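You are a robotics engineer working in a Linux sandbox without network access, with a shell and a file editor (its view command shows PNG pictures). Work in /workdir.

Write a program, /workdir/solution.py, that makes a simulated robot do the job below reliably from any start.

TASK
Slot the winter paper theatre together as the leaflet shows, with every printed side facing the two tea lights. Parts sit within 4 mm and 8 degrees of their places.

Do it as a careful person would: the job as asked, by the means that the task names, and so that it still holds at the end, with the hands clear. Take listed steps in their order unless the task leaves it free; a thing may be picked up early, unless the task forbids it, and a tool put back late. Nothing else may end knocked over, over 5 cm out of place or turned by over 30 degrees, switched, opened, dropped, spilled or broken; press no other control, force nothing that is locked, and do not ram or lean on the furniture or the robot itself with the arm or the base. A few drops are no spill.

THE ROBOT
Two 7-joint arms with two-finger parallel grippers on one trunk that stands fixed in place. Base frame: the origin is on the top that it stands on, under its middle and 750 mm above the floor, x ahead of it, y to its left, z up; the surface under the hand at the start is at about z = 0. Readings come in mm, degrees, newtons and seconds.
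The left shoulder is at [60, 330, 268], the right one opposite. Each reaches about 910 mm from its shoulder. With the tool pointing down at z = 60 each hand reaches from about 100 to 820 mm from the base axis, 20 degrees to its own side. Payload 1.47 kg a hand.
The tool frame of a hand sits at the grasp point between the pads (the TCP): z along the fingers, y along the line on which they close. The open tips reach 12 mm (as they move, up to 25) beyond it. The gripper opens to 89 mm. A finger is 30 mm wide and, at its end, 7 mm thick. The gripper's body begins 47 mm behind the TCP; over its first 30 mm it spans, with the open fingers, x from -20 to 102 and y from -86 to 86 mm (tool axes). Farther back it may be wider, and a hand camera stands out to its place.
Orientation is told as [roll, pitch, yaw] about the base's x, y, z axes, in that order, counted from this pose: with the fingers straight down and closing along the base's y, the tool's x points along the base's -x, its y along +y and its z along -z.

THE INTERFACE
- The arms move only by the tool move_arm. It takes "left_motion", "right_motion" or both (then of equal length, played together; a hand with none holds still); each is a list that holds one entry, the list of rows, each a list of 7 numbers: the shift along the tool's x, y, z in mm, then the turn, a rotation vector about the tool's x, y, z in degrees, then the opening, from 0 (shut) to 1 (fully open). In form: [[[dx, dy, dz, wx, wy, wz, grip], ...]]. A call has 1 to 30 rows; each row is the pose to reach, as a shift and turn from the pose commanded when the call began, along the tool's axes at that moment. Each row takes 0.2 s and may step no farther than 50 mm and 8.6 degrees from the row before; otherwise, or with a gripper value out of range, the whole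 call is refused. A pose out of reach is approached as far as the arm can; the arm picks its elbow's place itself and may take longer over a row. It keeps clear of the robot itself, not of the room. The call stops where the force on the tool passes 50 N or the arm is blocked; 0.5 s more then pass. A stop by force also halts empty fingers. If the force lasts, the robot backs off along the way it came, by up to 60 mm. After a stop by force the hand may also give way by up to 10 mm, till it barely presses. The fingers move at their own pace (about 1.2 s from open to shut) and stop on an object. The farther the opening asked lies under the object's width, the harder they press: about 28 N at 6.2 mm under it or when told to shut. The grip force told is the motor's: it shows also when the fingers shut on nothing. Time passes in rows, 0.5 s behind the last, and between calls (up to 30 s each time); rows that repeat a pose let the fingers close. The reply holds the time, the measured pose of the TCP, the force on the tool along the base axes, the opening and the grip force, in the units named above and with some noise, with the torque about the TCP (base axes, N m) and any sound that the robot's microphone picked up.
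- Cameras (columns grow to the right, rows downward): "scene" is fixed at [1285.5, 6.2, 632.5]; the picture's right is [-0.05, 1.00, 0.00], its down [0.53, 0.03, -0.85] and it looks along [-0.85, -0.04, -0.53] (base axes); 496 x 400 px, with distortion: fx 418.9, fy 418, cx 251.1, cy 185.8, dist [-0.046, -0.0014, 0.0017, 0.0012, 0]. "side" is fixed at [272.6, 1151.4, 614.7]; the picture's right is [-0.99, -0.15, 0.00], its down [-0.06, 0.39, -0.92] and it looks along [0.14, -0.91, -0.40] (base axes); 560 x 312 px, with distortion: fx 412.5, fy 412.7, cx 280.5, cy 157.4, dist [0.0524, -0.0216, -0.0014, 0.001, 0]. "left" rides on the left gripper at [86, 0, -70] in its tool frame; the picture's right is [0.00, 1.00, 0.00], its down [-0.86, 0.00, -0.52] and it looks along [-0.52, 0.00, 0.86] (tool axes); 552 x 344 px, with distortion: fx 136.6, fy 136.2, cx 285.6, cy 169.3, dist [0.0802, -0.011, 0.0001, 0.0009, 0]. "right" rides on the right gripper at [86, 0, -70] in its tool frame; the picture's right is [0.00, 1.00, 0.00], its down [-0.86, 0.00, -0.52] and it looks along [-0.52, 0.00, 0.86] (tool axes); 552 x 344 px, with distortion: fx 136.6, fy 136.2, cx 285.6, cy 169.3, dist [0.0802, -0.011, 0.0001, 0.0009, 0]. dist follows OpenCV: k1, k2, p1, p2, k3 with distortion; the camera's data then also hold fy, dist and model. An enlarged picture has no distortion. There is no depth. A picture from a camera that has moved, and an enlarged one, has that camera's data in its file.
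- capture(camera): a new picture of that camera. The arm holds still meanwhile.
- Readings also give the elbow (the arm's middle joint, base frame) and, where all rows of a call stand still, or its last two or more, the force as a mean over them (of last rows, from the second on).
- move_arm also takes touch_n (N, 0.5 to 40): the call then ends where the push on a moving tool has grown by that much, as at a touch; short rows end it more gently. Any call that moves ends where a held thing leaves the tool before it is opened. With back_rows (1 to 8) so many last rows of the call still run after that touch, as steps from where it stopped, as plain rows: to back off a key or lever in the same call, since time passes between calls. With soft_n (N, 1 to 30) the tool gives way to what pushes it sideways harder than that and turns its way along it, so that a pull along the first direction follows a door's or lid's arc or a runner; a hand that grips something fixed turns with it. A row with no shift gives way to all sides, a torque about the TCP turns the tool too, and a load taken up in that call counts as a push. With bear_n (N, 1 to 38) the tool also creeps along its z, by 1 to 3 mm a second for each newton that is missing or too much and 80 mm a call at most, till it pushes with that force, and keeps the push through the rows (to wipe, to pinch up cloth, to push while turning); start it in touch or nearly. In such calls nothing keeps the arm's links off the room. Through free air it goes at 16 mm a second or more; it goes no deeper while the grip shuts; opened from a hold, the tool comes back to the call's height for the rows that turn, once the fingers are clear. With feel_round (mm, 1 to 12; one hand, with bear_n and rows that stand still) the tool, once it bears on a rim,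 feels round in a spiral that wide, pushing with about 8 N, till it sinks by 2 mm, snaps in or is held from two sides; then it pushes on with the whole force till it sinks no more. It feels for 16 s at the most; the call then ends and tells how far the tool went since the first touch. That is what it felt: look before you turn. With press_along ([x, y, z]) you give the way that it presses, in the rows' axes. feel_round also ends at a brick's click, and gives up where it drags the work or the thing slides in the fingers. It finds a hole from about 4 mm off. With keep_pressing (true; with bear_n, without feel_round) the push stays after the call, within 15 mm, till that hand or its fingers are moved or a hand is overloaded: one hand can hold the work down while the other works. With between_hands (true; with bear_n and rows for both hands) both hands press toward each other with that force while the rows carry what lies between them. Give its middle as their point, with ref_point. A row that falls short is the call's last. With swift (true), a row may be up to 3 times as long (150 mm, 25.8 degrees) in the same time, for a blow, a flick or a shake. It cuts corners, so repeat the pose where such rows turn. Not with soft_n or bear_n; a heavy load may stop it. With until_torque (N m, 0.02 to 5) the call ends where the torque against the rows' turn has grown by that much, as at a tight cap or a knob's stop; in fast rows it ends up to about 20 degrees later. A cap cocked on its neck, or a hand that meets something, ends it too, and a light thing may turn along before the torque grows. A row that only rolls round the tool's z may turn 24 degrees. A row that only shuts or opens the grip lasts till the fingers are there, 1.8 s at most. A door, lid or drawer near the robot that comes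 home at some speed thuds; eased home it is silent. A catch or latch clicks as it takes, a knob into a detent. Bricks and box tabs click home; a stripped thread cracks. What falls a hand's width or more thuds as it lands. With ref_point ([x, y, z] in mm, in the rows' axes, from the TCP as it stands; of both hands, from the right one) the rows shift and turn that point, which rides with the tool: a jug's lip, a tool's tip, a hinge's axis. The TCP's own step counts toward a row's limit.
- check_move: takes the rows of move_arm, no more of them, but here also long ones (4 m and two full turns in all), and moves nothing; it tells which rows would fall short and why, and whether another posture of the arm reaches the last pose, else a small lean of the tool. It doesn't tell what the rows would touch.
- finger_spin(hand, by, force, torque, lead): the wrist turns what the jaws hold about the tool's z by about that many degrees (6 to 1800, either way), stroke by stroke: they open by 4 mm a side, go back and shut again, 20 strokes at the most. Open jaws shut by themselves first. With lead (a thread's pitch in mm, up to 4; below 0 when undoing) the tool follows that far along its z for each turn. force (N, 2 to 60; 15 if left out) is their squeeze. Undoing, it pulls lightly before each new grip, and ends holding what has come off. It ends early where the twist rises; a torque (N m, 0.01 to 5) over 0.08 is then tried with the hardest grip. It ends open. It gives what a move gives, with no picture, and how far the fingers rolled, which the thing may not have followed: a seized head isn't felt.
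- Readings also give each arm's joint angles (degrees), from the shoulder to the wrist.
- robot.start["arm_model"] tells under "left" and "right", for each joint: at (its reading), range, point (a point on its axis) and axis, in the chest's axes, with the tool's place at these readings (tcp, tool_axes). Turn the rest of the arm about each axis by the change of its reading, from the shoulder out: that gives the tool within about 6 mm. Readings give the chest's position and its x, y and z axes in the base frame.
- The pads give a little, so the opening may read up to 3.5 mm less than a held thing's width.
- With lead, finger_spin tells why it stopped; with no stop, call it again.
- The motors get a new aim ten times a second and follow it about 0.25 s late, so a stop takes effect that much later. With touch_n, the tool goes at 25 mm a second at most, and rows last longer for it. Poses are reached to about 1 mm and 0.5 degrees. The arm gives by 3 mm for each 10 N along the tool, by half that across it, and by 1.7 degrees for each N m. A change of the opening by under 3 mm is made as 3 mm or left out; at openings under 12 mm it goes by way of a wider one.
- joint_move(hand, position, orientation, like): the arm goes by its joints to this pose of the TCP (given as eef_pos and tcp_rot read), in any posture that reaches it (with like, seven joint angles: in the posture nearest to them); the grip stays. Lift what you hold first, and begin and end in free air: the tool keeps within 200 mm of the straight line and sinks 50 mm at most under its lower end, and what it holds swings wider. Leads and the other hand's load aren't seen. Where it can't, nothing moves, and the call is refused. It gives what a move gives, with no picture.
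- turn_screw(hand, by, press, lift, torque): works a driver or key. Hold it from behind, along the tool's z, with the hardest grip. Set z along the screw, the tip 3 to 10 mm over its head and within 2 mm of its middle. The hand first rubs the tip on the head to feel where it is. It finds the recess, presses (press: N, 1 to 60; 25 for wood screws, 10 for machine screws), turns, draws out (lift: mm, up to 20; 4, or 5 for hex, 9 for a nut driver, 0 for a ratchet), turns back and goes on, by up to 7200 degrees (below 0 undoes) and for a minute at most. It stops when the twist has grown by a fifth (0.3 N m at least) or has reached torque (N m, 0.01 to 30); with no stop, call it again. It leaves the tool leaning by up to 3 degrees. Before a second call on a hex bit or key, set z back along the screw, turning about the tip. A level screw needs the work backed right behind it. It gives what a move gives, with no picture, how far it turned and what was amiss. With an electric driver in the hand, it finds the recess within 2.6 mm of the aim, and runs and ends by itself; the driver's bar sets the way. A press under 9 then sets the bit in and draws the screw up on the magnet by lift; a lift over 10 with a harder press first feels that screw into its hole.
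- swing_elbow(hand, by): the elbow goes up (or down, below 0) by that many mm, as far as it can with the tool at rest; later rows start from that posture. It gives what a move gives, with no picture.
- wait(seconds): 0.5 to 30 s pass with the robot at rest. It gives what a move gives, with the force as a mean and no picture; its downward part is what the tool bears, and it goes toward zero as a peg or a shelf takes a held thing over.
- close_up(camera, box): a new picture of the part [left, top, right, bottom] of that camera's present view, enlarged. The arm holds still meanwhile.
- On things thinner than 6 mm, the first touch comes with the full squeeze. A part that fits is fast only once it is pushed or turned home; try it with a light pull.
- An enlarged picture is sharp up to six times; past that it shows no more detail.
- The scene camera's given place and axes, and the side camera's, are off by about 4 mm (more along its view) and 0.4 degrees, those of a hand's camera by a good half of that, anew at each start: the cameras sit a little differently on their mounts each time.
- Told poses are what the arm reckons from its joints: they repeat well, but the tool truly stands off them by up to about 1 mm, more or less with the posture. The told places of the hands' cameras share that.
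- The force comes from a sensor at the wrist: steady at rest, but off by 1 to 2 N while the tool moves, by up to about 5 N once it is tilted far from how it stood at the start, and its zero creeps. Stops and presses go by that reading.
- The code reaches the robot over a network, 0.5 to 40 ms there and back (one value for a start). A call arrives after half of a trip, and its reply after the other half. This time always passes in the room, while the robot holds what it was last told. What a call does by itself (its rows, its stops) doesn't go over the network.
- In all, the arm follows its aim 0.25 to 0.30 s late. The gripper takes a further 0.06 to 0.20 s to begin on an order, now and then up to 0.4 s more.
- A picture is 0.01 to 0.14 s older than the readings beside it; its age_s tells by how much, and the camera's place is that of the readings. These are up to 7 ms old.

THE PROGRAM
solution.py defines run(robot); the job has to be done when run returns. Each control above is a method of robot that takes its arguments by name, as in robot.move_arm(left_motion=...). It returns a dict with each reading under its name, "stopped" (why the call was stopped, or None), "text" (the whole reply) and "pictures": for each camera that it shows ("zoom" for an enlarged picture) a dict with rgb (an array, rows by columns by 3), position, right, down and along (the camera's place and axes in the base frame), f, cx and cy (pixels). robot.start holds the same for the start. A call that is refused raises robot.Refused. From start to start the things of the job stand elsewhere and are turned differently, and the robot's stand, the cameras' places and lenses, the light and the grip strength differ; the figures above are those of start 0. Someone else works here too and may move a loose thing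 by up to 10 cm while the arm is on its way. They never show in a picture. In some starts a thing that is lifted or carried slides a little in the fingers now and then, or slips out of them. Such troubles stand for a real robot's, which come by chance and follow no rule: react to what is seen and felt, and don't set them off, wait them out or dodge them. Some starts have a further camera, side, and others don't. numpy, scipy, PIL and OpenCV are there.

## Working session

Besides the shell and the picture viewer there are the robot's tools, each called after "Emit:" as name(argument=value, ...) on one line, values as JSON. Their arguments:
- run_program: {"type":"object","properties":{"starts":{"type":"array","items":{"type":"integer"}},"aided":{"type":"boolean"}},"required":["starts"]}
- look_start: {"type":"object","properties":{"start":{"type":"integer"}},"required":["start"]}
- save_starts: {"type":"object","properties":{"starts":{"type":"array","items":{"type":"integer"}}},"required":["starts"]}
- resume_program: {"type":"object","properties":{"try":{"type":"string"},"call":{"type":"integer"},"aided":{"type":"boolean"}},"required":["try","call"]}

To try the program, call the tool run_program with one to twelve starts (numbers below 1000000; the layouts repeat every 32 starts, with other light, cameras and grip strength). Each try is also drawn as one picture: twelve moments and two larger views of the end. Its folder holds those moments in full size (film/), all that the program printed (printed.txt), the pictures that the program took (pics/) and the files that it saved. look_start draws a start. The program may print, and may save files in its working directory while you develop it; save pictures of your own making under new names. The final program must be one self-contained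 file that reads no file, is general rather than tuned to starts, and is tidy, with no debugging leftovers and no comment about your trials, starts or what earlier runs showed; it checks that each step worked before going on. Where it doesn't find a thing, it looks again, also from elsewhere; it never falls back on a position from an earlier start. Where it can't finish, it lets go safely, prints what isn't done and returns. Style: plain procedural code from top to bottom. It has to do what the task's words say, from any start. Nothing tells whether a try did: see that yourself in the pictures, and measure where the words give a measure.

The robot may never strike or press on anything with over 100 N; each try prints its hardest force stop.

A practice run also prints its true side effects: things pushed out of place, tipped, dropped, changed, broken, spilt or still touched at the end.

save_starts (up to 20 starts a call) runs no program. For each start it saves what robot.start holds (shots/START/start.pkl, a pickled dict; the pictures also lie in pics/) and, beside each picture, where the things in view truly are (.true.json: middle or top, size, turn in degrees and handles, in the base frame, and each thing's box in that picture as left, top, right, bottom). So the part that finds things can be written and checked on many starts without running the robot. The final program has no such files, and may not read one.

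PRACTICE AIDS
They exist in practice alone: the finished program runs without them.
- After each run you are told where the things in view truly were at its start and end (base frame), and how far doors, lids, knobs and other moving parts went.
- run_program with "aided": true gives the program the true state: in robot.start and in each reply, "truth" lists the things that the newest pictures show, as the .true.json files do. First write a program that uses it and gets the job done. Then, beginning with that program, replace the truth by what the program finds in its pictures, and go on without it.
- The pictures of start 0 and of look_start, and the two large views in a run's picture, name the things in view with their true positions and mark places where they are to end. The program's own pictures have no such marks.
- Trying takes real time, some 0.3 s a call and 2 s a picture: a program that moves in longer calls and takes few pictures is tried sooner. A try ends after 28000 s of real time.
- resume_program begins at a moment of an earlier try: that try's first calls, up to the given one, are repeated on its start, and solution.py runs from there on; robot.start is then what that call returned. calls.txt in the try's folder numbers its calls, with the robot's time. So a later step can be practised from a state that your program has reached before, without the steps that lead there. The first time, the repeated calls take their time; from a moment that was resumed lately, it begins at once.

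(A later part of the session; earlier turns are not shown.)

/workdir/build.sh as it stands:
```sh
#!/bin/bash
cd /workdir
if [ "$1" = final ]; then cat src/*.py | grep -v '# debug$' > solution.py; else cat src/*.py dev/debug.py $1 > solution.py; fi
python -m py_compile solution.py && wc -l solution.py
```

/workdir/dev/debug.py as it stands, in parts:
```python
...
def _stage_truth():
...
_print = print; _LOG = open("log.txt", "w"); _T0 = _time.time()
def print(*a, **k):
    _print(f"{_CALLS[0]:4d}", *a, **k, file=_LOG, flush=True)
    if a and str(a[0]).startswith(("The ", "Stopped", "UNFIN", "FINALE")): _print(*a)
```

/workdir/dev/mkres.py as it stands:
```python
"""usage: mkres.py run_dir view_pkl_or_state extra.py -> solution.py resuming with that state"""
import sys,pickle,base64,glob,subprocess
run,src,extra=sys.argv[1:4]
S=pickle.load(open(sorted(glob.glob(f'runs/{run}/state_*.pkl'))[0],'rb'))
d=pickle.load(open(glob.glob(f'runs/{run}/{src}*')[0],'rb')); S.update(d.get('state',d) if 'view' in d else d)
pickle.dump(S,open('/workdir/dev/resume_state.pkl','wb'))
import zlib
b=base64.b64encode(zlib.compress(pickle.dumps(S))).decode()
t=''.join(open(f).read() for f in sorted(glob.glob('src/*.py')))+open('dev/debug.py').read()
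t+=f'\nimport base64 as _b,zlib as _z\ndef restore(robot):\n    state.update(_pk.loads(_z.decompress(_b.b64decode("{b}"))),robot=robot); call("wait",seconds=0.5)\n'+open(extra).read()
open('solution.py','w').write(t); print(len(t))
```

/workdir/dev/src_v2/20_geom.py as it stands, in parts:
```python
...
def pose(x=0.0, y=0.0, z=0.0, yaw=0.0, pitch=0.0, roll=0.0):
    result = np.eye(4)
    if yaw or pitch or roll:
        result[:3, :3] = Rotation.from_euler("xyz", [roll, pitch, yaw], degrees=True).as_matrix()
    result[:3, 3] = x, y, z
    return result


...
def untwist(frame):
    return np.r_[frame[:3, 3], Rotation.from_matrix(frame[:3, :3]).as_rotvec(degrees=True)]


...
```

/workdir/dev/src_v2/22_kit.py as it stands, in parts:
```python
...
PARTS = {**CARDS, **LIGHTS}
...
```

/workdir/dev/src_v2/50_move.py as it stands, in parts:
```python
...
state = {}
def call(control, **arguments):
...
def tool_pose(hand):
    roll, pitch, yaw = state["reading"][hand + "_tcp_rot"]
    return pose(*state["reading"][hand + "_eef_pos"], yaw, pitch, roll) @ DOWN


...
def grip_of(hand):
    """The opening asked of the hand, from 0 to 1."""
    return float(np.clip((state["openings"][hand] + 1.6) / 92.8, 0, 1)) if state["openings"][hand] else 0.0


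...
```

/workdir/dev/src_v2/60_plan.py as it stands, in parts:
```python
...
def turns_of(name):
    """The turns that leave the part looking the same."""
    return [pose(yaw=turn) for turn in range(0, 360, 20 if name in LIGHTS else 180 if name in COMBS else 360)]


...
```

```bash
cd /workdir; cat src/64_recover.py; cat dev/lib.py dev/h0.py dev/h2.py dev/t4.py
```

```text
# ---------------------------------------------------------------- a card that has slid in the fingers or fallen

def meet(name, poses):
    """Brings the held card and the other hand together in free air, that hand at one of these poses in the card's
    frame, the tools leaning toward each other; tells which pose it is, or None."""
    hand, held = state["parts"][name]
    places = grid((320, 420, 520), span(250, 125), (200, 280), (-30, 0, 30), (0, -25), (-20, 0, 20))
    to_trays = [norm(places[:, :2] - at(state["poses"][rack], [*tray[:2], 0])[:2], axis=1) for rack, tray in TRAYS.items()]
    to_stage = norm(places[:, :2] - state["poses"]["stage"][:2, 3], axis=1)
    costs = (places[:, 2] + norm(places[:, 3:], axis=1) + np.maximum(np.min(to_trays, 0), 70) - np.minimum(to_stage, 200)) / 10
    for number, far in enumerate(poses):
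        ways = {hand: held[2, :3], other(hand): far[:3, 2]}
        half = np.arccos(np.clip(ways[hand] @ far[:3, 2], -1, 1)) / 2
        turn, _ = Rotation.align_vectors([[0, side * np.sin(half), -np.cos(half)] for side in (-1, 1)],
                                         [ways[each] for each in HANDS])
        centred = twist([0, 0, 0, *turn.as_rotvec(degrees=True)]) @ pose(z=-CARDS[name]["height"] / 2)
        frames = np.array([pose(*place) @ centred for place in places])
        rooms = np.minimum(comfort(hand, raised(frames @ inv(held), -25), grip_width(hand)),
                           comfort(other(hand), raised(frames @ far, -25), 20))
        rooms = np.minimum(rooms, [box_gap(part_boxes(name, frame), standing_boxes() + fixed_boxes()) for frame in frames])
        for best in np.argsort(costs - np.minimum(rooms, 45))[:3]:
            print("   meet", number, places[best], round(rooms[best]))  # debug
            if rooms[best] > 20 and bring(hand, frames[best] @ inv(held)) and travel(other(hand), frames[best] @ far):
                return number
    return None


def measure_held(name):
    """Corrects how the card lies in the fingers. The other hand's camera shows that, with the hand's own where the
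    card is pinched by its edges. The jaws leave it free to swing round the pads, and to have been mistaken for its
    other side."""
    hand, before = state["parts"][name][0], state["parts"][name]
    pinched, pads = grip_width(hand) > 6, tool_pose(hand) @ pose(z=15)
    views = [look(each, surroundings(name)) for each in (HANDS if pinched else [other(hand)])]
    frames = [pads @ pose(pitch=swing) @ inv(pads) @ part_pose(name) for swing in span(36, 4)]
    for margin, size in ((14, 9), (4, 2.5)):
        sightings = [held_sighting(view, name, margin) for view in views]
        frames = [refit(sightings, name, frames, size, np.ones(6) if pinched else ALONG_PADS)] * 6
        state["parts"][name] = (hand, inv(tool_pose(hand)) @ frames[0])
    turned = refit(sightings, name, flipped(name, np.array(frames[:1]))[1:].repeat(2, 0), 2.5, ALONG_PADS)
    supports = [support_for(sightings, name, frame) + 0.3 * max(print_match(sightings, name, frame[None])[0], 0)
                for frame in (frames[0], turned)]
    print("   held", untwist(inv(tool_pose(hand) @ before[1]) @ frames[0]).round(1), np.round(supports, 2)); show(sightings, name, frames[0], "held", before=before)  # debug
    if supports[1] > supports[0] + 0.06:
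        state["parts"][name] = (hand, inv(tool_pose(hand)) @ turned)
    if max(supports) < SURE:
        state["parts"][name] = before


def inspect(name):
    """Has the other hand's camera look at the held card along the line on which the fingers close, from behind."""
    hand, held = state["parts"][name]
    turn = inv(held)
    turn[:3, 3] = 0, 0, CARDS[name]["height"] / 2
    poses = [turn @ pose(roll=side) @ pose(yaw=roll) @ pose(-60, 0, -110) for side in (-90, 90) for roll in (0, 180, 90, -90)]
    set_grip(other(hand), 20)
    if meet(name, [each for each in poses if each[1, 2] < 0.7]) is not None:
        measure_held(name)


def room_beside(grasps, holding, width):
    """The room that a hand has to take a card in each of these grasps, beside the one that holds it."""
    boxes = hand_boxes(holding, width + 6)
    return np.array([3 * min(box_gap(hand_boxes(grasp @ pose(z=-back), 18), boxes) for back in (0, 40)) - 8
                     for grasp in grasps])


def room_above(name, holding, width):
    """The room that a grasp leaves for the other hand to take the card from above."""
    ways = grid((CARDS[name]["grip"], CARDS[name]["height"] - 10), (0, 180), (-30, 0, 30))
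    rooms = room_beside([finger_pose(0, *way, 3) for way in ways], holding, width)
    return (np.minimum(rooms, 24) - 8 * (ways[:, 0] != ways[0, 0]) - np.abs(ways[:, 2]) / 6).max()


def times_tried(grasp, tried):
    return sum(norm((grasp - each)[:3, 3]) < 12 for each in tried)


def hand_over(name, tried):
    """Passes the card to the other hand: so that it can set it down, or else so that it can pass it back."""
    giver, held = state["parts"][name]
    taker, (grasps, costs), pinched = other(giver), face_grasps(name), grip_width(giver) > 6
    rooms, leans = room_beside(grasps, inv(held), grip_width(giver)), np.array([lean_of(grasp) for grasp in grasps])
    costs = costs + [4 * times_tried(grasp, tried) for grasp in grasps]
    usable = np.flatnonzero((rooms > 0) & (leans < 35))
    scores = best_carry(name, [taker], grasps[usable], (costs + leans / 3)[usable], rooms[None, usable, None])[1][0] if len(usable) else [0]
    if max(scores) <= 0:
        usable = np.flatnonzero((rooms > 0) & (leans < 125))
        usable = np.union1d(usable[np.argsort(costs[usable])[:60]], np.flatnonzero((rooms > 0) & (costs < 5) & (CARDS[name]["width"] < 60))).astype(int)
        scores = np.array([min(rooms[i], room_above(name, grasps[i], 3)) - 2 * costs[i] for i in usable])
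    grasps = grasps[usable[np.argsort(-np.array(scores))[:6]]]
    set_grip(taker, 18)
    number = meet(name, grasps @ pose(z=-55))
    if number is None:
        raise Unfinished(f"the {name} cannot be passed to the other hand")
    grasp = grasps[number]
    print("   hand over", giver, "to", taker, untwist(grasp @ DOWN).round(), -np.sort(-np.array(scores))[:6].round())  # debug
    if pinched:
        measure_held(name)
    target = pose(*-tool_pose(giver)[:3, 2] * pinched) @ part_pose(name) @ grasp
    if norm(untwist(inv(tool_pose(taker)) @ target)[3:]) > 30:
        return
    glide(taker, target @ pose(z=-55), 5)
    if not glide(taker, target, 3, touch_n=3):
        set_grip(taker, 0)
    print("   taken", grip_width(taker), state["reading"][taker + "_wrist_force"])  # debug
    if holds(taker) and grip_width(taker) < 5:
        note_held(name, taker, grasp)
    else:
        tried.append(grasp)
    leaving = other(state["parts"][name][0])
    set_grip(leaving, grip_width(leaving) + 11)
    glide(leaving, tool_pose(leaving) @ pose(z=-60), 8)
    inspect(name)


def settled(name, frame):
    """The card's pose, laid flat on the ground if it is nearly so."""
    middle, up = at(frame, [0, 0, CARDS[name]["height"] / 2]), frame[:3, 1] * np.sign(frame[2, 1])
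    if up[2] < np.cos(np.radians(3)) or abs(middle[2] - 1.5 - ground_under(middle)) > 2:
        return frame
    level = twist([*middle[:2], ground_under(middle) + 1.5, *np.degrees(np.cross(up, [0, 0, 1]))])
    return level @ pose(*-middle) @ frame


def search_card(name):
    """Looks for a card round where it was last, wider and wider, and notes where it is; the sightings that show it."""
    spot = middle_of(name)
    places = resting_places(name) + [("stage", CARDS[name]["on_stage"] @ turn) for turn in turns_of(name)]
    seats = np.array([state["poses"][support] @ local for support, local in places])
    for turn, reach in ((0, 130), (60, 200), (30, 320)):
        sightings = [sighting(view, name) for view in views_from_all_sides(spot, reach, turn)]
        frame = find_card(sightings, name, spot, reach, seats)
        print("   found", name, untwist(frame).round(), round(support_for(sightings, name, frame), 2), len(sightings)); show(sightings, name, frame, "found")  # debug
        if support_for(sightings, name, frame) > SURE:
            misses = np.array([untwist(inv(seat) @ frame) for seat in seats])
            seated = (norm(misses[:, :3], axis=1) < 2.5) & (norm(misses[:, 3:], axis=1) < 7)
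            set_loose(name, settled(name, frame))
            if seated.any():
                state["parts"][name] = places[seated.argmax()]
            return sightings
    raise Unfinished(f"the {name} cannot be found")


def loose_grasps(name):
    """The ways to pick up a loose card: each as the grasp, the width held, the opening to come with, and a cost."""
    ways = [(grasp, 3, opening, cost + min(lean_of(grasp), 45) / 8 + (opening < 16) * 3)
            for grasp, cost in zip(*face_grasps(name)) for opening in (16, 10)]
    for rank, (x, z, angle, width) in enumerate(PINCHES[name]):
        middle = pose(x, 0, z, pitch=-angle)
        for roll, yaw, tilt in grid((-90, 90), (-90, 90), (0, -15, 15)):
            grasp = middle @ pose(roll=roll) @ finger_pose(0, -1.5, yaw, tilt, width)
            lowest = at(grasp, grid([10 * np.sign(grasp[1, 0] * grasp[1, 2])], [1.5 - width / 2, width / 2 - 1.5], [24]))
            ways += [(grasp, width, width + spare, 8 + rank / 2 + abs(tilt) / 4 + cost)
                     for spare, cost in (((24, 0), (18, 3)) if name == "night sky" else ((10, 0), (6, 3)))
                     if not tilt or depth_inside(name, lowest).min() > 0]
    return ways


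def drag(name):
    """Slides a card that lies hemmed in to where there is more room, with the finger tips on its face; tells if
    there is such a place."""
    frame, middle = part_pose(name), middle_of(name)
    rim = at(frame, card_edges(name, 1, 80)[0])
    floor = ground_under(rim[rim[:, 2].argmin()])
    walls = [each for each in standing_boxes(name) + low_boxes() + fixed_boxes() if top_of(each) > floor + 1]
    ways = np.concatenate([ring(length, 0, 24) for length in (20, 35, 50, 70, 95)])
    gaps = distances_to(walls, rim * [1, 1, 0] + [0, 0, floor + 1.5] + ways[:, None, None] * np.linspace(0, 1, 9)[:, None, None])
    touching = (gaps.min(3) < 0.5).sum(2)
    rooms = np.minimum((gaps[:, -1] - [40 * (top_of(each) > floor + 55) for each in walls]).min(2), 24)
    scores = rooms.min(1) + rooms.mean(1) - norm(ways, axis=1) / 10 - (norm(middle + ways, axis=1) - norm(middle)) / 12
    scores[(touching.max(1) > touching[:, 0]) | [ground_under(middle + way) != floor for way in ways]] = -999
    spots = card_edges(name, 8, 80)[2]
    spot = at(frame, spots[(np.minimum(depth_inside(name, spots), 8) - norm(spots - spots.mean(0), axis=1) / 20).argmax()])
    tools = [pose(*spot, yaw) @ finger_pose(0, 1.5, 0, tilt, 0) for yaw in range(0, 360, 30) for tilt in (0, -15, 15)]
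    for way in ways[np.argsort(-scores)[:4]] if scores.max() > -999 else []:
        rooms = np.array([np.minimum(*(comfort(hand, pose(*way * share) @ tools, 0, 80, name=name) for share in (0, 1)))
                          for hand in HANDS])
        hand, best = np.unravel_index((np.minimum(rooms, 30) - [0, 6, 6] * 12).argmax(), rooms.shape)
        print("   drag", name, way.round(), scores.max().round(), HANDS[hand], best, rooms.max().round())  # debug
        if rooms[hand, best] > 0 and bring(HANDS[hand], raised(tools[best], 90)):
            hand = HANDS[hand]
            set_grip(hand, 0)
            if not glide(hand, raised(tools[best], 7), 5, touch_n=4):
                glide(hand, raised(tools[best], -5), 0.8, touch_n=2)
                glide(hand, pose(*way) @ tool_pose(hand), 4, bear_n=3, press_along=(-tool_pose(hand)[2, :3]).tolist())
            lift(hand, 90)
            note_lost(name)
            return True
    return False


def pick_up(name, sightings, tried):
    """Picks up a loose card by its faces or, where it lies flat, by its edges, and not where it has been tried."""
    frame, options = part_pose(name), []
    ways = [way for way in loose_grasps(name) if (frame @ way[0])[2, 2] < -0.4]
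    tools = np.array([frame @ grasp @ pose(z=-3 * (width > 3)) for grasp, width, _, _ in ways])
    for hand in HANDS:
        rooms = np.min([comfort(hand, tools @ pose(z=-back), [way[2] for way in ways], 80, part_boxes(name, frame), name)
                        for back in (0, 45)], 0)
        options += [(min(room, 16) + min(room, 90) / 100 - way[3] - 8 * times_tried(way[0], tried), hand, way)
                    for room, way in zip(rooms, ways) if room > 0]
    options = [(merit + (12 if lean_of(way[0]) < 35 else max(room_above(name, *way[:2]), -4) / 2), hand, way)
               for merit, hand, way in sorted(options, key=lambda option: -option[0])[:80]]
    merit, hand, way = max(options, key=lambda option: option[0], default=(-99, None, None))
    if merit < -6 and drag(name):
        return
    if not options:
        raise Unfinished(f"the {name} lies where no hand can take it")
    grasp, width, opening, _ = way
    print("   pick up", name, hand, round(merit), "of", len(options), untwist(grasp).round(), width, opening)  # debug
    tried.append(grasp)
    set_grip(hand, opening)
    before = frame @ grasp @ pose(z=-45)
    if bring(hand, raised(before, 80)) and not glide(hand, before, 5, touch_n=4):
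        sightings = sightings + [sighting(look(hand, surroundings(name)), name)]
        set_loose(name, settled(name, refit(sightings, name, [frame] * 10, 2)))
        print("   close", untwist(inv(frame) @ part_pose(name)).round(1), round(support_for(sightings[-1:], name, part_pose(name)), 2)); show(sightings[-1:], name, part_pose(name), "close")  # debug
        target = part_pose(name) @ grasp
        glide(hand, target @ pose(z=-45), 5)
        if not glide(hand, target @ pose(z=-7), 4, touch_n=3):
            glide(hand, target @ pose(z=5 * (width > 3)), 0.6, touch_n=2)
        print("   reached", untwist(inv(target) @ tool_pose(hand)).round(1))  # debug
        if (inv(target) @ tool_pose(hand))[2, 3] > -4:
            set_grip(hand, 0, max(tip_reach(width) - tip_reach(opening), 0))
            print("   shut", grip_width(hand))  # debug
            if holds(hand) and abs(grip_width(hand) - width) < 5:
                note_held(name, hand, grasp)
                lift(hand, 120)
                if width == 3:
                    inspect(name)
                return
        set_grip(hand, opening)
        glide(hand, target @ pose(z=-45), 5)
    lift(hand, 80)
    note_lost(name)
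import glob,re,sys,pickle,time
sys.path.insert(0,'/workdir')
exec(''.join(open(f).read() for f in sorted(glob.glob('/workdir/src/*.py'))))
from truth import truth,start
np.set_printoptions(precision=2,suppress=True,linewidth=200)
def tru(i):
    L=truth(i); T={t['name']:t for t in L}; fr=lambda n:pose(*T[n]['centre'][:2],0,T[n]['yaw'])
    return {'stage':fr('theatre stage'),'figure rack':fr('card cottage')@pose(35,23.5),'panel rack':fr('forest panel')@pose(0,-40),'lights':[np.array(t['centre'])-[0,0,17.5] for t in L if 'light' in t['name']]}
def diff(A,B): d=inv(A)@B; return np.r_[d[:2,3],yaw_of(d)]
def wr(n,im): cv2.imwrite('/workdir/v/'+n,np.clip(im,0,255).astype(np.uint8)[...,::-1])
def mont(ims,cols):
    h=max(i.shape[0] for i in ims); w=max(i.shape[1] for i in ims); rows=(len(ims)+cols-1)//cols
    M=np.zeros((rows*h,cols*w,3),np.uint8)
    for k,i in enumerate(ims): r,c=divmod(k,cols); M[r*h:r*h+i.shape[0],c*w:c*w+i.shape[1]]=np.clip(i,0,255)
    return M
def dots(im,view,P,col,r=1):
    for u,v in zip(*project(view,P)):
        if abs(u)<3000 and abs(v)<3000: cv2.circle(im,(int(round(u*8)),int(round(v*8))),int(r*8),col,-1,cv2.LINE_AA,3)
def loadv(f,apply=True):
    d=pickle.load(open(f,'rb')); v=d['view']
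    if v['rgb'].ndim<3: v['rgb']=cv2.imdecode(v['rgb'],1)
    v['rgb']=v['rgb'].astype(np.float32)
    if apply:
        if state.get('_run')!=f.rsplit('/',1)[0]:
            g=sorted(glob.glob(f.rsplit('/',1)[0]+'/state_*.pkl'))
            if g: state.update(pickle.load(open(g[0],'rb')),_run=f.rsplit('/',1)[0])
        state.update(d['state'],reading=d['reading'])
    return d,v
def draw(*a,**k): pass
keep=tell=own=leans=show=draw
exec(open('/workdir/dev/lib.py').read())
def loads(f):
    d=pickle.load(open(f,'rb')); run=f.rsplit('/',1)[0]
    if state.get('_run')!=run: state.update(pickle.load(open(sorted(glob.glob(run+'/state_*.pkl'))[0],'rb')),_run=run)
    state.update(d['state'],reading=d['reading'])
    for v in d['views']:
        v['rgb']=cv2.imdecode(v['rgb'],1).astype(np.float32); v['map']=v['map'].astype(np.float32); v['green']=v['green'].astype(np.float32)
    return d
def overlay(v,name,F,im=None,size=330):
    im=(v['rgb'] if im is None else im); c=at(F,[0,0,CARDS[name]['height']/2]); u,w=[float(a[0]) for a in project(v,c[None])]
    r=(max(CARDS[name]['width'],CARDS[name]['height'])*.62+15)*v['f']/at(inv(v['pose']),c)[2]; s=size/2/r
    M=np.array([[s,0,size/2-u*s],[0,s,size/2-w*s]]); out=cv2.warpAffine(np.clip(im,0,255).astype(np.uint8),M,(size,size),flags=cv2.INTER_CUBIC)
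    for C in SHAPES[name]:
        P=np.c_[project(v,at(F,np.insert(C,1,0,1)))]; cv2.polylines(out,[np.int32((P@M[:,:2].T+M[:,2])*8)],True,(255,0,255) if facing(v,F[None])[0]>0 else (0,255,0),1,cv2.LINE_AA,3)
    return out
exec(open('/workdir/dev/h0.py').read())
ims=[]
for f in sys.argv[1:]:
    d=loads(f); name=d['name']; hand=state['parts'][name][0]
    if 'before' in d: state['parts'][name]=d['before']
    V=dict(zip(HANDS,d['views'])) if len(d['views'])==2 else {other(hand):d['views'][0]}
    look=lambda cam,pts: V[cam]
    def show(S,name,F,tag,**k):
        for v in S: ims.extend([overlay(v,name,F,None,240),overlay(v,name,F,255*v['map'][...,[0,0,0]],240)])
    t=time.time(); measure_held(name); print(f,round(time.time()-t,1))
wr('a.png',mont(ims,6))
exec(open('dev/lib.py').read())
LF=pickle.load(open('dev/LF.pkl','rb'))
def setup(i):
    s=start(i); T=tru(i)
    state.update(reading=s,poses={k:T[k] for k in('stage','figure rack','panel rack')},parts={n:(c['rack'],c['in_rack']) for n,c in CARDS.items()},arms={h:{"chest":np.array(s["chest position"],float),**{k:np.array(v,float) for k,v in s["arm_model"][h].items()}} for h in HANDS})
    state['poses']['leaflet']=LF[i]; swivel_elbows()
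    for n,l in zip(LIGHTS,T['lights']): state['poses'][n]=pose(*l[:2],5*(l[2]>3)); state['parts'][n]=(n,np.eye(4))
if __name__=='__main__':
  import io,contextlib
  for i in range(20):
    setup(i); out=[]
    for n in PARTS:
        m,h,g,tu,pl=plan(n); out.append(f"{h[0] if pl[0]=='stage' else h[0].upper()}{m:2.0f}")
        state['parts'][n]=('stage',PARTS[n]['on_stage'])
    S=state['poses']['stage']; print(f'{i:2}',' '.join(out),[a['swivel'] for a in state['arms'].values()],'stage in leaflet',diff(LF[i],S).round())
```

```bash
cd /workdir; ./build.sh; sed -n '/== first comb/,$p' runs/026_start8/log.txt | grep -v "measure " | cut -c1-190 | sed -E 's/np\.float[0-9]+//g; s/ +/ /g' | head -150
```

```text
1972 solution.py
 580 == first comb call 580 t 1039.4
 580 first comb right merit 29 grasp [ 0. 0. 43. 0. 0. 0.]
 589 gripped [-0.1 -0.3 0.6 -0.1 0.2 -0.1] 2.9 22.2
 592 [ lifted [-0.8 0.6 -0.2] yaw 0 tilt 0 ] w 2.9 call 592
 593 INJECT first comb rack
 594 The first comb has slipped out of the fingers.
 607 found first comb [ 553. -409. 14. 1. 3. -175.] 0.61 4
 607 pick up first comb right 29 of 80 [ 0. 0. 40. 0. 180. 0.] 3 16
 612 close [-0.2 -0.2 0. -0.4 -0.2 0.1] 0.67
 615 reached [ 0.1 -0.4 0. -0.1 0.3 -0.2]
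 616 shut 2.9
 619 meet 0 [520. 125. 200. -30. 0. -20.] 51
 625 held [-0.5 0. -0.8 -0. 0.2 -0. ] [0.76 0.76]
 625 deliver first comb right panel rack [ 0. 80.] [[14.]]
 635 [ near [-0.4 0.3 -1.1] yaw 0 tilt 1 ] w 2.9 call 635
 637 bore
 637 lowered [ 0. 0.3 -1.3 -0.2 -0.1 0.3] short 1.3 [-1.0, 0.4, 0.2]
 641 [ placed [-0.5 0.3 -0.5] yaw 0 tilt 0 ] w 14.7 call 641
 642 leans nights:2.1/3 hill:2.3/3 forest:2.6/3 icicle:2.2/2 curtai:2.4/3
 644 in place first comb [(0.37), (0.32)]
 696 first comb right merit 29 grasp [ 0. 0. 43. 0. 0. 0.]
 705 gripped [-0.3 -0.2 -1. -0.3 0.2 -0.1] 3.2 22.4
 708 [ lifted [-1.3 -0.1 -0.2] yaw 0 tilt 1 ] w 2.9 call 708
 708 deliver first comb right stage [-64. 25.] [[29.]]
 716 [ near [-1.1 -0.3 0. ] yaw 0 tilt 0 ] w 2.9 call 716
 718 bore
 718 lowered [ 0.3 0.6 -8.2 -0. -0.1 0.2] short 8.2 [-1.2, 0.1, 3.7]
 719 [ stuck [-1.3 0.7 -0.3] yaw 0 tilt 0 ] w 2.9 call 719
 724 meet 0 [520. 125. 200. -30. 0. -20.] 52
 729 held [-1. 0. 0.1 0. 0.6 0. ] [0.76 0.76]
 738 [ near [-0.7 0.1 -0.4] yaw 0 tilt 1 ] w 2.9 call 738
 740 bore
 740 lowered [ 1.1 0.4 -7.7 -0. -0.1 -0.1] short 7.7 [-1.1, 0.1, 3.9]
 741 [ stuck [-0.7 -0.1 -0.8] yaw 0 tilt 1 ] w 2.9 call 741
 746 bore
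 746 lowered [ 1.1 -0.2 -8.8 0. 0.4 0.3] short 8.8 [-1.7, 0.7, 3.4]
 747 [ stuck [-0.3 -0.1 -1. ] yaw 0 tilt 0 ] w 3.2 call 747
 752 bore
 752 lowered [ 0.2 0.1 -16.5 -0. 0.4 -0.4] short 16.5 [-1.2, 0.2, 3.8]
 753 [ stuck [-0.7 0.2 -0.7] yaw 0 tilt 0 ] w 2.9 call 753
 757 deliver first comb right panel rack [ 0. 80.] [[14.]]
 765 [ near [-0.7 -0. 0.2] yaw 0 tilt 1 ] w 2.9 call 765
 766 lowered [ 0.2 -0.2 -0.8 0.1 -0.1 0.2] short 0.8 [-0.4, 0.0, 0.4]
 770 [ placed [-0.6 -0.2 -0.4] yaw 0 tilt 0 ] w 14.7 call 770
 771 leans nights:2.0/3 hill:-0.5/0 forest:-0.2/0 icicle:-2.1/3 curtai:1.7/3
 773 in place first comb [(0.38), (0.32)]
 829 first comb right merit 29 grasp [ 0. 0. 43. 0. 0. 0.]
 838 gripped [ 0.2 0.3 -0.2 0.3 0.3 0.1] 2.9 22.3
 841 [ lifted [-0.3 0.6 0.3] yaw -180 tilt 0 ] w 2.9 call 841
 841 deliver first comb right stage [-64. 25.] [[29.]]
 849 [ near [-0.4 -0.2 0.7] yaw -180 tilt 1 ] w 2.9 call 849
 851 bore
 851 lowered [ 0.3 0.6 -7.6 -0. -0.2 0.1] short 7.6 [-1.1, 0.4, 3.9]
 852 [ stuck [-0.5 -0.2 0.3] yaw -180 tilt 0 ] w 2.9 call 852
 857 meet 0 [520. 125. 200. -30. 0. -20.] 52
 862 held [ 0. -0. 0.7 0. 0.5 0. ] [0.76 0.76]
 871 [ near [-0.5 -0.4 -0.4] yaw -180 tilt 1 ] w 2.9 call 871
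 873 bore
 873 lowered [ 0.3 0.3 -8.1 -0. -0.2 -0. ] short 8.1 [-0.7, 0.1, 3.8]
 874 [ stuck [-0.8 -0.1 -1.2] yaw -180 tilt 1 ] w 2.9 call 874
 879 bore
 879 lowered [ 0.8 -0.5 -7.8 0.1 -0.2 0.1] short 7.8 [-1.7, 0.9, 4.1]
 880 [ stuck [-0.3 0.2 -0.9] yaw 179 tilt 1 ] w 3.2 call 880
 885 bore
 885 lowered [ 1.6 0.9 -8.6 0.1 0.4 0.1] short 8.6 [-0.2, -0.4, 4.3]
 886 [ stuck [-0.7 0.1 -0.7] yaw -180 tilt 0 ] w 2.9 call 886
 890 deliver first comb right panel rack [ 0. 80.] [[14.]]
 898 [ near [-0.8 -0.7 -1. ] yaw -180 tilt 1 ] w 2.9 call 898
 899 lowered [-0.6 -0.2 -1.1 0.2 -0.3 0.2] short 1.2 [-0.5, 0.0, 0.1]
 903 [ placed [ 0. -0.6 -0.4] yaw -180 tilt 0 ] w 14.7 call 903
 904 leans nights:0.7/0 hill:3.1/3 forest:2.6/3 icicle:-2.1/3 curtai:3.1/3
 906 in place first comb [(0.38), (0.32)]
 960 first comb right merit 29 grasp [ 0. 0. 43. 0. 0. 0.]
 969 gripped [ 0.2 -0.8 -0.2 0.2 -0. -0.1] 2.9 22.3
 972 [ lifted [-0.9 0.5 -0.4] yaw 0 tilt 0 ] w 2.9 call 972
 972 deliver first comb right stage [-64. 25.] [[29.]]
 980 [ near [-1. -0. -0.6] yaw 0 tilt 0 ] w 2.9 call 980
 982 bore
 982 lowered [ 0.2 0.2 -8.1 -0. -0.1 -0. ] short 8.1 [-0.8, 0.4, 3.7]
 983 [ stuck [-1.6 -0.1 -0.1] yaw 0 tilt 0 ] w 2.9 call 983
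 988 meet 0 [520. 125. 200. -30. 0. -20.] 52
 993 held [-1.1 -0. 0.3 -0. 0.4 0. ] [0.76 0.75]
1002 [ near [-0.5 -0.1 -0.5] yaw 0 tilt 0 ] w 2.9 call 1002
1004 bore
1004 lowered [ 0.4 0.2 -7.9 -0.1 -0.1 0.4] short 7.9 [-0.9, 0.5, 4.6]
1005 [ stuck [ 0.2 -0.1 -0.1] yaw 0 tilt 1 ] w 2.9 call 1005
1010 bore
1010 lowered [ 0.4 -0.4 -8. 0.4 -0.2 -0.1] short 8.0 [-1.8, 1.1, 3.7]
1011 [ stuck [ 0.2 0.1 -0.2] yaw 0 tilt 1 ] w 3.2 call 1011
1016 bore
1016 lowered [ -0.3 -0.1 -16.2 -0.1 -0.1 0. ] short 16.2 [-1.0, 0.8, 3.6]
1017 [ stuck [ 0.1 -0. -0.4] yaw 0 tilt 1 ] w 3.2 call 1017
1021 deliver first comb right panel rack [ 0. 80.] [[14.]]
1029 [ near [ 0.1 -0. -0.8] yaw 0 tilt 0 ] w 2.9 call 1029
1030 lowered [ 0. -0.6 -0.4 0.2 0.3 -0.3] short 0.4 [-0.6, 0.2, -0.2]
1034 [ placed [-0.9 -1.1 -0.2] yaw 0 tilt 0 ] w 14.7 call 1034
1035 leans nights:-0.0/0 hill:2.3/3 forest:1.2/2 icicle:-2.1/2 curtai:-0.4/0
1037 in place first comb [(0.38), (0.35)]
1095 first comb right merit 29 grasp [ 0. 0. 43. 0. 0. 0.]
1104 gripped [-0.3 0.4 -0.5 0.1 -0.1 -0.2] 2.9 22.4
1107 [ lifted [-0. -0.1 -0.5] yaw -180 tilt 0 ] w 2.9 call 1107
1107 deliver first comb right stage [-64. 25.] [[29.]]
1115 [ near [ 0.2 0.5 -0.4] yaw 180 tilt 0 ] w 2.9 call 1115
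1116 lowered [ 0.1 0.2 -0.5 0.1 -0.2 0.1] short 0.5 [-0.9, 0.1, 0.4]
1121 [ placed [-0.6 1.2 -0.2] yaw -180 tilt 0 ] w 14.7 call 1121
1122 leans nights:-0.0/0 hill:-0.5/0 forest:-0.2/0 icicle:-0.7/0 curtai:-0.4/0 firstc:-0.1/0
1124 in place first comb [(0.59), (0.46)]
1124 == second comb call 1124 t 1988.5
1124 second comb right merit 29 grasp [ 0. 0. 43. 0. 0. 0.]
1134 gripped [-0.3 0.3 0.1 0.1 0.2 -0.1] 3.2 22.0
1137 [ lifted [-0.6 0.2 -0.5] yaw 0 tilt 1 ] w 2.9 call 1137
1137 deliver second comb right stage [64. 25.] [[29.]]
1144 [ near [-1. 0.6 0.7] yaw 0 tilt 0 ] w 2.9 call 1144
1145 lowered [-0.2 0.1 -0.1 0.4 -0.2 -0.1] short 0.1 [-1.1, 0.1, 2.2]
1149 [ placed [-0.9 0.1 -0.2] yaw 0 tilt 0 ] w 14.7 call 1149
1150 leans nights:-0.0/0 hill:0.2/0 forest:-0.9/0 icicle:-0.7/0 curtai:-0.4/0 firstc:-0.1/0 second:0.4/0
1152 in place second comb [(0.53), (0.38)]
1152 == moon crest call 1152 t 2026.3
1152 moon crest right merit 28 grasp [ 0. 0. 36. 0. 0. 180.]
1162 gripped [-0. -0.1 0.2 -0.1 -0. 0.1] 3.2 22.7
1165 [ lifted not in truth ] w 2.9 call 1165
1167 INJECT moon crest way
1168 The moon crest has slipped out of the fingers.
1186 found moon crest [496. -14. 17. 67. 66. 68.] 0.74 4
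1186 pick up moon crest right 20 of 24 [ 67. 23. 7. -0. 127. -127.] 14 24
1192 close [ 0.1 -0. -0.3 -0.1 0.3 0.1] 0.76
1195 reached [-0. 0.3 -0.3 -0.1 -0. -0.4]
1196 shut 14.1
1198 deliver moon crest right stage [ 0. 85.] [[-99.]]
1199 meet 0 [520. 125. 200. 0. 0. -20.] 68
1204 hand over right to left [-15. 0. 28. 0. 0. 180.] [27. 27. 27. 26. 26. 26.]
1206 held [-0.7 3. 0.2 6.3 -0.2 0.3] [0.42 0.28]
1209 The moon crest has slipped out of the fingers.
1210 STOP move_arm stopped in row 4 (right hand): the held thing left the tool; the commanded pose is now the measured one
1215 refused it found no way there; nothing moved
1229 found moon crest [453. 242. 9. 142. -0. 0.] 0.08 4
1242 found moon crest [550. -33. 7. 4. 43. 174.] 0.34 4
1242 pick up moon crest right 26 of 80 [ 30. 0. 39. 180. -0. 0.] 3 16
1248 close [ 0. -0. -0.2 0.9 0.4 0. ] 0.1
1251 reached [ 0.3 -0.1 0. -0.4 0.3 0.2]
1252 shut 0.0
1272 found moon crest [ 439. -136. 129. 3. -29. 125.] 0.09 4
1288 found moon crest [448. -31. 10. 0. 179. -6.] 0.1 4
1305 found moon crest [ 326. 266. 187. -110. -6. 60.] 0.05 4
1305 UNFINISHED the moon crest cannot be found
1305 == star crest call 1305 t 2349.5
1305 star crest right merit 28 grasp [ 0. 0. 38. 0. 0. 0.]
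1315 gripped [ 0.1 0.3 -0.9 0.2 -0.1 -0.3] 2.9 22.3
1318 [ lifted [-0. -0.1 0.4] yaw 0 tilt 0 ] w 2.9 call 1318
1319 INJECT star crest rack
```

```bash
cd /workdir; ls runs/026_start8 | grep -v "^fit" | grep -v "_m_" | sed -n '1,400p' | grep -E "v07|s12|state|calls" | tr '\n' ' '; echo; sed -n '712,728p' runs/026_start8/calls.txt | cut -c1-200; cat dev/x8.py | head -30
```

```text
calls.txt s1206_held_moon_crest.jpg s1206_held_moon_crest.pkl s1229_found_moon_crest.jpg s1229_found_moon_crest.pkl s1242_found_moon_crest.jpg s1242_found_moon_crest.pkl s1248_close_moon_crest.jpg s1248_close_moon_crest.pkl s1272_found_moon_crest.jpg s1272_found_moon_crest.pkl s1288_found_moon_crest.jpg s1288_found_moon_crest.pkl state_cottage.pkl state_curtain.pkl state_deer.pkl state_first_comb.pkl state_first_tea_light.pkl state_forest.pkl state_fox.pkl state_hill.pkl state_icicles.pkl state_moon_crest.pkl state_night_sky.pkl state_second_comb.pkl state_second_tea_light.pkl state_sleigh.pkl state_snowman.pkl state_star_crest.pkl v0708_first_comb_scene_lifted.pkl v0716_first_comb_scene_near.pkl v0719_first_comb_scene_stuck.pkl v0738_first_comb_scene_near.pkl v0741_first_comb_scene_stuck.pkl v0747_first_comb_scene_stuck.pkl v0753_first_comb_scene_stuck.pkl v0765_first_comb_scene_near.pkl 
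712 1287.8 s move_arm
713 1287.8 s close_up
714 1289.5 s move_arm
715 1289.5 s close_up
716 1293.5 s move_arm
717 1296.9 s move_arm
718 1297.0 s close_up
719 1298.6 s move_arm
720 1299.6 s move_arm
721 1301.3 s move_arm
722 1302.5 s move_arm
723 1303.7 s move_arm
724 1309.5 s joint_move
725 1310.8 s wait
726 1315.3 s joint_move
727 1316.6 s wait
728 1316.7 s close_up
def tell(*a, **k): pass
leans = own = draw = tell
def run(robot):
    start = robot.start
    state.update(robot=robot, reading=start, poses={}, corrections={}, grips=dict.fromkeys(HANDS, 1.0), parts={},
                 cameras={name: as_view(picture) for name, picture in start["pictures"].items()},
                 arms={hand: {"chest": np.array(start["chest position"], float), **{key: np.array(value, float) for key, value in start["arm_model"][hand].items()}} for hand in HANDS})
    for hand in HANDS: state["cameras"][hand]["pose"] = inv(tool_pose(hand)) @ state["cameras"][hand]["pose"]
    checkpoint("a")
    for hand in HANDS: glide(hand, raised(tool_pose(hand), 450 - tool_pose(hand)[2, 3]))
    for jl, jr in (([0, -20, 0, 90, 0, 90, 0], [0, -20, 0, 90, 0, 90, 0]), ([-85, -20, 0, 90, 0, 90, 0], [-85, -20, 0, 90, 0, 90, 0]), ([60, -20, 0, 80, 0, 60, 0], [-40, -20, 0, 90, 90, 90, 0])):
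        for hand, j in zip(HANDS, (jl, jr)):
            j = np.array(j, float)
            try: joint_move(hand, j, forward(state["arms"][hand], j[None])[0][0])
            except robot.Refused as e: print(e)
        call("wait", seconds=1)
        for cam in ("scene", "side"):
            if cam in state["cameras"]: keep(cam, as_view(call("capture", camera=cam)["pictures"][cam]))
        for hand in HANDS: keep(hand, as_view(call("capture", camera=hand)["pictures"][hand]))
    print(state["arms"]["right"]["point"], state["arms"]["right"]["axis"], state["arms"]["left"]["axis"], state["arms"]["right"]["range"])
```

```bash
cd /workdir; python - <<'E'
import cv2,numpy as np,glob
ims=[cv2.imread(f) for f in sorted(glob.glob('runs/026_start8/s1206*.jpg')+glob.glob('runs/026_start8/s1186*.jpg'))]
h=max(i.shape[0] for i in ims); 
M=np.hstack([np.pad(i,((0,h-i.shape[0]),(0,0),(0,0))) for i in ims]); cv2.imwrite('v/a.png',cv2.resize(M,None,fx=.75,fy=.75,interpolation=cv2.INTER_AREA)); print(M.shape)
E
```

```text
(660, 1980, 3)
```

View /workdir/v/a.png

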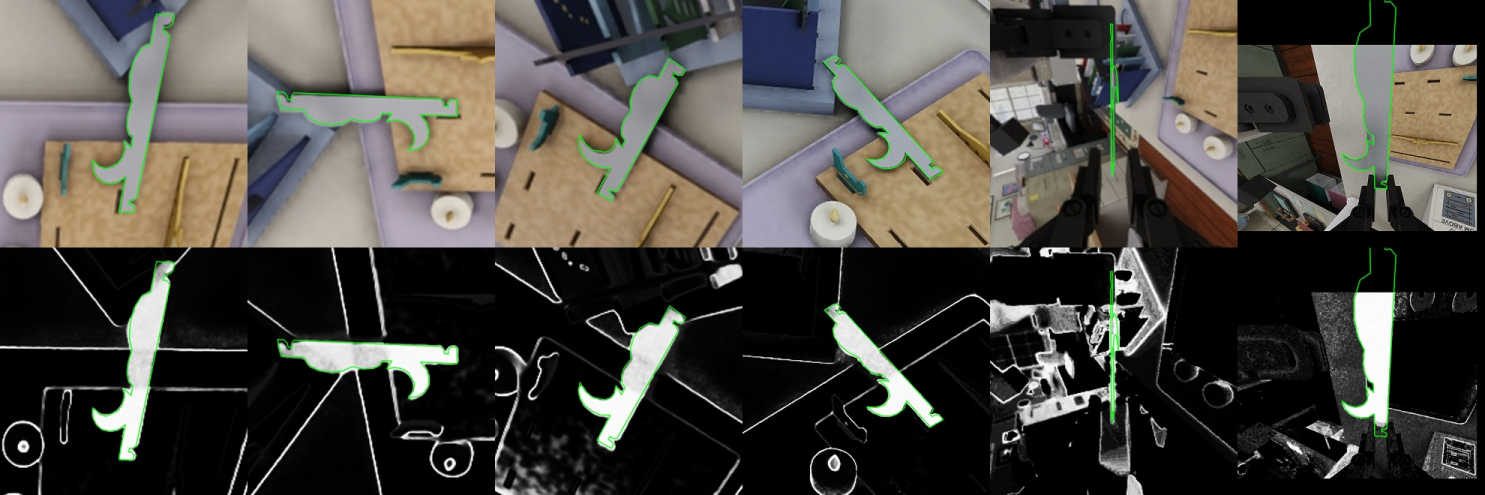

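```bash
cd /workdir; cat > dev/y1.py <<'E'
def sweep(hand, seat, y, bear):
    way = untwist(inv(tool_pose(hand)) @ pose(*state["poses"]["stage"][:3, 1] * y) @ seat)[:3]
    down = -tool_pose(hand)[2, :3]; way -= (way @ down) * down
    n = int(norm(way)) + 1
    r = call("move_arm", **{hand + "_motion": [[[*(way * min(i / n, 1)).tolist(), 0, 0, 0, grip_of(hand)] for i in range(1, n + 6)]]}, bear_n=bear, press_along=down.tolist())
    _print("sweep", y, untwist(inv(seat) @ tool_pose(hand)).round(1), r[hand + "_wrist_force"], r["stopped"])
    T = _stage_truth(); _print("   ", " ".join(f"{n[:6]}:{d[1]:.1f}/{t}" for n, (d, t, _) in T.items() if n in list(PARTS)[4:13]), [t["centre"] for t in _TRUTH["last"] if "stage" in t["name"]])
def run(robot):
    restore(robot)
    name = "first comb"; hand, held = state["parts"][name]
    seats = [state["poses"]["stage"] @ PARTS[name]["on_stage"] @ t @ inv(held) for t in turns_of(name)]
    seat = min(seats, key=lambda s: norm(s - tool_pose(hand)) + 100 * norm((s - tool_pose(hand))[:3, :3]))
    sweep(hand, seat, 5, 3)
    for y in (-5, 5, -5, 5, 0):
        sweep(hand, seat, y, 3)
        if (tool_pose(hand) - seat)[2, 3] < 3: sweep(hand, seat, 0, 3); break
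E
python dev/mkres.py 026_start8 v0719 dev/y1.py
```

```text
113177
```

Emit:
resume_program(try="026_start8", call=718, aided=true)

```text
start 8: the program ran to its end; ended at 1307 s after 13 calls; force stops 1, the hardest at 238 N; side effects: theatre forest is still touched; picture: runs/027_start8/film.png
truly, at the start (base frame, mm): theatre stage middle [534.0, -190.0, 9.0], turned -43.0 degrees; curtain panel middle [565.0, -560.0, 61.0], turned 95.0 degrees; icicle panel middle [648.0, -553.0, 61.0], turned 95.0 degrees; forest panel middle [528.0, -564.0, 61.0], turned 95.0 degrees; hill panel middle [608.0, -556.0, 61.0], turned 95.0 degrees; night sky panel middle [488.0, -567.0, 61.0], turned 95.0 degrees; card cottage middle [514.0, 50.0, 37.0], turned 90.0 degrees; card deer middle [514.0, 118.0, 34.0], turned 90.0 degrees; card fox middle [569.0, 88.0, 29.0], turned 90.0 degrees; card snowman middle [569.0, 150.0, 34.0], turned 90.0 degrees; card sleigh middle [569.0, 21.0, 23.0], turned 90.0 degrees; notched comb middle [557.0, -443.0, 20.0], turned -175.0 degrees; battery tea light middle [605.0, 46.0, 23.0], turned 1.0 degrees; notched comb middle [554.0, -407.0, 20.0], turned -175.0 degrees; battery tea light middle [613.0, 114.0, 23.0], turned 177.0 degrees; star crest middle [459.0, 85.0, 28.0], turned 90.0 degrees
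truly, at the end (base frame, mm): theatre stage middle [530.0, -186.0, 9.0], turned -42.0 degrees; curtain panel middle [506.0, -213.0, 62.0], turned -42.0 degrees; icicle panel middle [526.0, -190.0, 62.0], turned -42.0 degrees; forest panel middle [461.0, -166.0, 166.0], turned 48.0 degrees; hill panel middle [568.0, -144.0, 62.0], turned -42.0 degrees; night sky panel middle [588.0, -121.0, 62.0], turned -42.0 degrees; card cottage middle [593.0, -149.0, 38.0], turned -42.0 degrees; card deer middle [543.0, -145.0, 35.0], turned -42.0 degrees; card fox middle [558.0, -199.0, 30.0], turned -42.0 degrees; card snowman middle [487.0, -174.0, 35.0], turned -42.0 degrees; card sleigh middle [569.0, 21.0, 23.0], turned 90.0 degrees; notched comb middle [521.0, -502.0, 20.0], turned -174.0 degrees; battery tea light middle [605.0, 46.0, 23.0], turned 1.0 degrees; notched comb middle [551.0, -395.0, 2.0], turned -174.0 degrees; battery tea light middle [613.0, 114.0, 23.0], turned 177.0 degrees; star crest middle [459.0, 85.0, 28.0], turned 90.0 degrees
sweep 5 [  4.4  -0.1 -29.1  -0.1  -0.1   0. ] [-1.1, 0.2, 2.5] None
    night :2.1/3 hill:1.6/3 forest:-53.0/0 icicle:1.4/2 curtai:1.0/2 first :-165.6/90 [[530.0, -186.0, 9.0]]
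sweep -5 [ -4.7   0.1 -29.   -0.2  -0.1   0. ] [-0.7, 0.4, 2.8] None
    night :2.1/3 hill:1.6/3 forest:-62.2/0 icicle:-2.8/3 curtai:-3.2/3 first :-165.6/90 [[530.0, -186.0, 9.0]]
sweep 5 [  4.8  -0.  -28.9  -0.2  -0.1   0. ] [-0.7, 0.3, 2.7] None
    night :2.1/3 hill:1.6/3 forest:-52.4/0 icicle:2.2/2 curtai:1.0/1 first :-165.6/90 [[530.0, -186.0, 9.0]]
sweep -5 [ -4.9   0.2 -29.2  -0.2  -0.1   0. ] [-0.5, 0.8, 2.8] None
    night :2.1/3 hill:1.6/3 forest:-62.2/0 icicle:-2.8/3 curtai:-3.9/4 first :-165.6/90 [[530.0, -186.0, 9.0]]
sweep 5 [  5.   -0.4 -29.1  -0.2  -0.1   0. ] [-0.9, -0.1, 2.8] None
    night :2.1/3 hill:1.6/3 forest:-52.4/0 icicle:2.2/3 curtai:1.0/1 first :-165.6/90 [[530.0, -186.0, 9.0]]
sweep 0 [  0.3   0.1 -28.9  -0.1  -0.1   0. ] [-0.9, 0.1, 2.8] None
    night :2.1/3 hill:1.6/3 forest:-56.6/0 icicle:-0.7/0 curtai:-1.1/1 first :-165.6/90 [[530.0, -186.0, 9.0]]
```

```bash
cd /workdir
sed -n '/== first tea light/,$p' runs/026_start8/log.txt | cut -c1-190 | sed -E 's/np\.float[0-9]+//g; s/ +/ /g' | head -90; grep -h "in place" runs/026_start*/log.txt | sed -E 's/np\.float[0-9]+//g; s/ +/ /g' | awk '{$1="";$2="";$3="";print}' | sort | tr '\n' ';'
```

```text
1597 == first tea light call 1597 t 2911.2
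1597 first tea light left merit 21 grasp [ -0. -12. 35. 16. -16. 89.]
1602 measure first tea light [-1.31 -0.87 0.3 ] 0.85 48
1604 measure first tea light [ 0.37 0.15 -0. ] 0.81 48
1607 gripped [ 0.1 0.3 -0.5 0.1 -0.1 0.2] 35.5 9.4
1610 [ lifted [-0.1 -0.2 -0.2] yaw 37 tilt 0 ] w 35.5 call 1610
1611 INJECT first tea light rack
1612 The first tea light has slipped out of the fingers.
1616 light first tea light [607. 122. 3.] 0.67
1616 first tea light left merit 21 grasp [ -0. -12. 35. 16. -16. 89.]
1620 measure first tea light [0.32 0.71 0.02] 0.86 48
1622 measure first tea light [-0.22 0.34 -0.01] 0.79 48
1625 gripped [-0. -0.2 -0.8 0. 0.1 -0.2] 35.2 9.3
1628 [ lifted [-0.3 -0.5 -0.3] yaw 172 tilt 0 ] w 35.2 call 1628
1628 deliver first tea light left stage [-62. -70.] [[16.]]
1632 measure stage [-0.79 0.41 -0.13 -0.23] z -0.11 0.94 160 160
1635 measure stage [ 0.18 0. -0.11 0.08] z -0.21 0.94 121 121
1637 [ near [ 0. -1.6 -0.2] yaw 172 tilt 0 ] w 35.2 call 1637
1638 lowered [-0.6 -0.7 -0.5 0. -0.1 0. ] short 0.7 [-0.1, 0.2, 0.6]
1642 [ placed [ 0.5 -0.9 0.7] yaw 172 tilt 0 ] w 45.4 call 1642
1643 leans nights:-0.0/0 hill:0.2/0 forest:-0.2/0 icicle:0.1/0 curtai:0.4/0 firstc:0.1/0 second:0.2/0 starcr:0.4/0
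1644 measure first tea light [ 0.28 -0.15 0.23] 0.83 48
1644 == second tea light call 1644 t 2981.3
1644 second tea light right merit 25 grasp [ -0. -12. 35. 16. -16. 89.]
1651 measure second tea light [-1.77 -0.7 0.26] 0.83 48
1653 measure second tea light [-0.68 0.78 0.02] 0.78 48
1656 gripped [ 0.3 0.7 -0.1 -0.1 -0.4 0.1] 35.5 9.5
1659 [ lifted [ 0.2 -3.2 0. ] yaw -38 tilt 0 ] w 35.5 call 1659
1659 deliver second tea light right stage [ 62. -70.] [[22.]]
1662 measure stage [-0.84 -0.7 0.3 -0.36] z 0.09 0.95 163 163
1665 measure stage [ 0.25 0.55 0.56 -0.04] z 0.65 0.94 108 108
1667 [ near [ 0.6 -2.7 -0.8] yaw -38 tilt 0 ] w 35.5 call 1667
1669 bore
1669 lowered [-2. -0.4 -2.9 0.4 -0.2 -0.1] short 3.4 [1.0, 0.5, 3.6]
1670 [ stuck [ 0.3 -2.8 -0.6] yaw -38 tilt 2 ] w 35.5 call 1670
1675 bore
1675 lowered [-0.7 -0.4 -3.6 -0.3 -0.3 0. ] short 3.6 [-2.9, -1.5, 3.7]
1676 [ stuck [ 0. -3.1 -0.8] yaw -39 tilt 1 ] w 35.5 call 1676
1681 bore
1681 lowered [-2.4 -0.1 -3.3 0.2 -0.3 -0.2] short 3.9 [-0.1, 1.4, 3.3]
1682 [ stuck [ 0.4 -1.8 -0.1] yaw -38 tilt 3 ] w 35.5 call 1682
1687 bore
1687 lowered [-2.2 0.4 -4.6 0.1 -0.2 -0.2] short 5.0 [-2.0, -0.1, 3.4]
1688 [ stuck [ 0.2 -2.1 -0.2] yaw -39 tilt 4 ] w 35.5 call 1688
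1693 bore
1693 lowered [-1.1 -1.1 -3.4 0. -0.2 0.1] short 3.5 [0.7, -1.7, 4.7]
1694 [ stuck [-0.1 -2.5 -0.7] yaw -38 tilt 4 ] w 35.5 call 1694
1701 measure stage [-1.44 -2.23 -0.46 -0.64] z 0.19 0.95 163 163
1704 measure stage [ 0.55 0.76 0.5 -0.1 ] z 0.69 0.92 108 108
1706 [ near [ 0.5 -2.5 0. ] yaw -39 tilt 4 ] w 35.5 call 1706
1708 bore
1708 lowered [-1.3 -0.4 -2.6 0.3 -0.2 0.1] short 2.9 [0.5, 1.6, 3.6]
1712 [ placed [ 1.1 -0.2 -0.2] yaw -40 tilt 0 ] w 46.1 call 1712
1713 leans nights:-0.1/0 hill:-0.5/0 forest:-0.2/0 icicle:-0.7/0 curtai:-0.4/0 firstc:-0.5/0 second:0.0/0 starcr:-0.4/0
1714 measure second tea light [-0.5 -0.15 -0.67] 0.83 48
1714 The theatre is put together.
1717 FINALE t 3098.3 calls 1717 seen 15 worst 1.1 odd {} ['the moon crest cannot be found']
   cottage [(0.35), (0.5)];   cottage [(0.39), (0.35)];   cottage [(0.43), (0.34)];   curtain [(-0.01), (0.05)];   curtain [(-0.02), (0.04)];   curtain [(0.03), (0.3)];   deer [(0.47), (0.57)];   deer [(0.49), (0.39)];   first comb [(0.37), (0.32)];   first comb [(0.38), (0.32)];   first comb [(0.38), (0.32)];   first comb [(0.38), (0.35)];   first comb [(0.56), (0.63)];   first comb [(0.59), (0.46)];   forest [(-0.04), (0.02)];   forest [(-0.06), (-0.01)];   forest [(0.11), (0.13)];   fox [(0.36), (0.25)];   fox [(0.38), (0.35)];   hill [(-0.05), (-0.07)];   hill [(-0.07), (0.0)];   hill [(0.0), (0.08)];   icicles [(-0.01), (0.11)];   icicles [(-0.02), (0.02)];   moon crest [(0.63), (0.39)];   night sky [(-0.11), (0.04)];   night sky [(-0.11), (0.14)];   second comb [(0.53), (0.38)];   second comb [(0.58), (0.54)];   sleigh [(0.37), (0.39)];   sleigh [(0.43), (-0.03)];   sleigh [(0.44), (0.22)];   sleigh [(0.46), (0.47)];   snowman [(0.36), (0.46)];   snowman [(0.41), (0.38)];   star crest [(0.59), (0.8)];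   star crest [(0.6), (0.48)];
```

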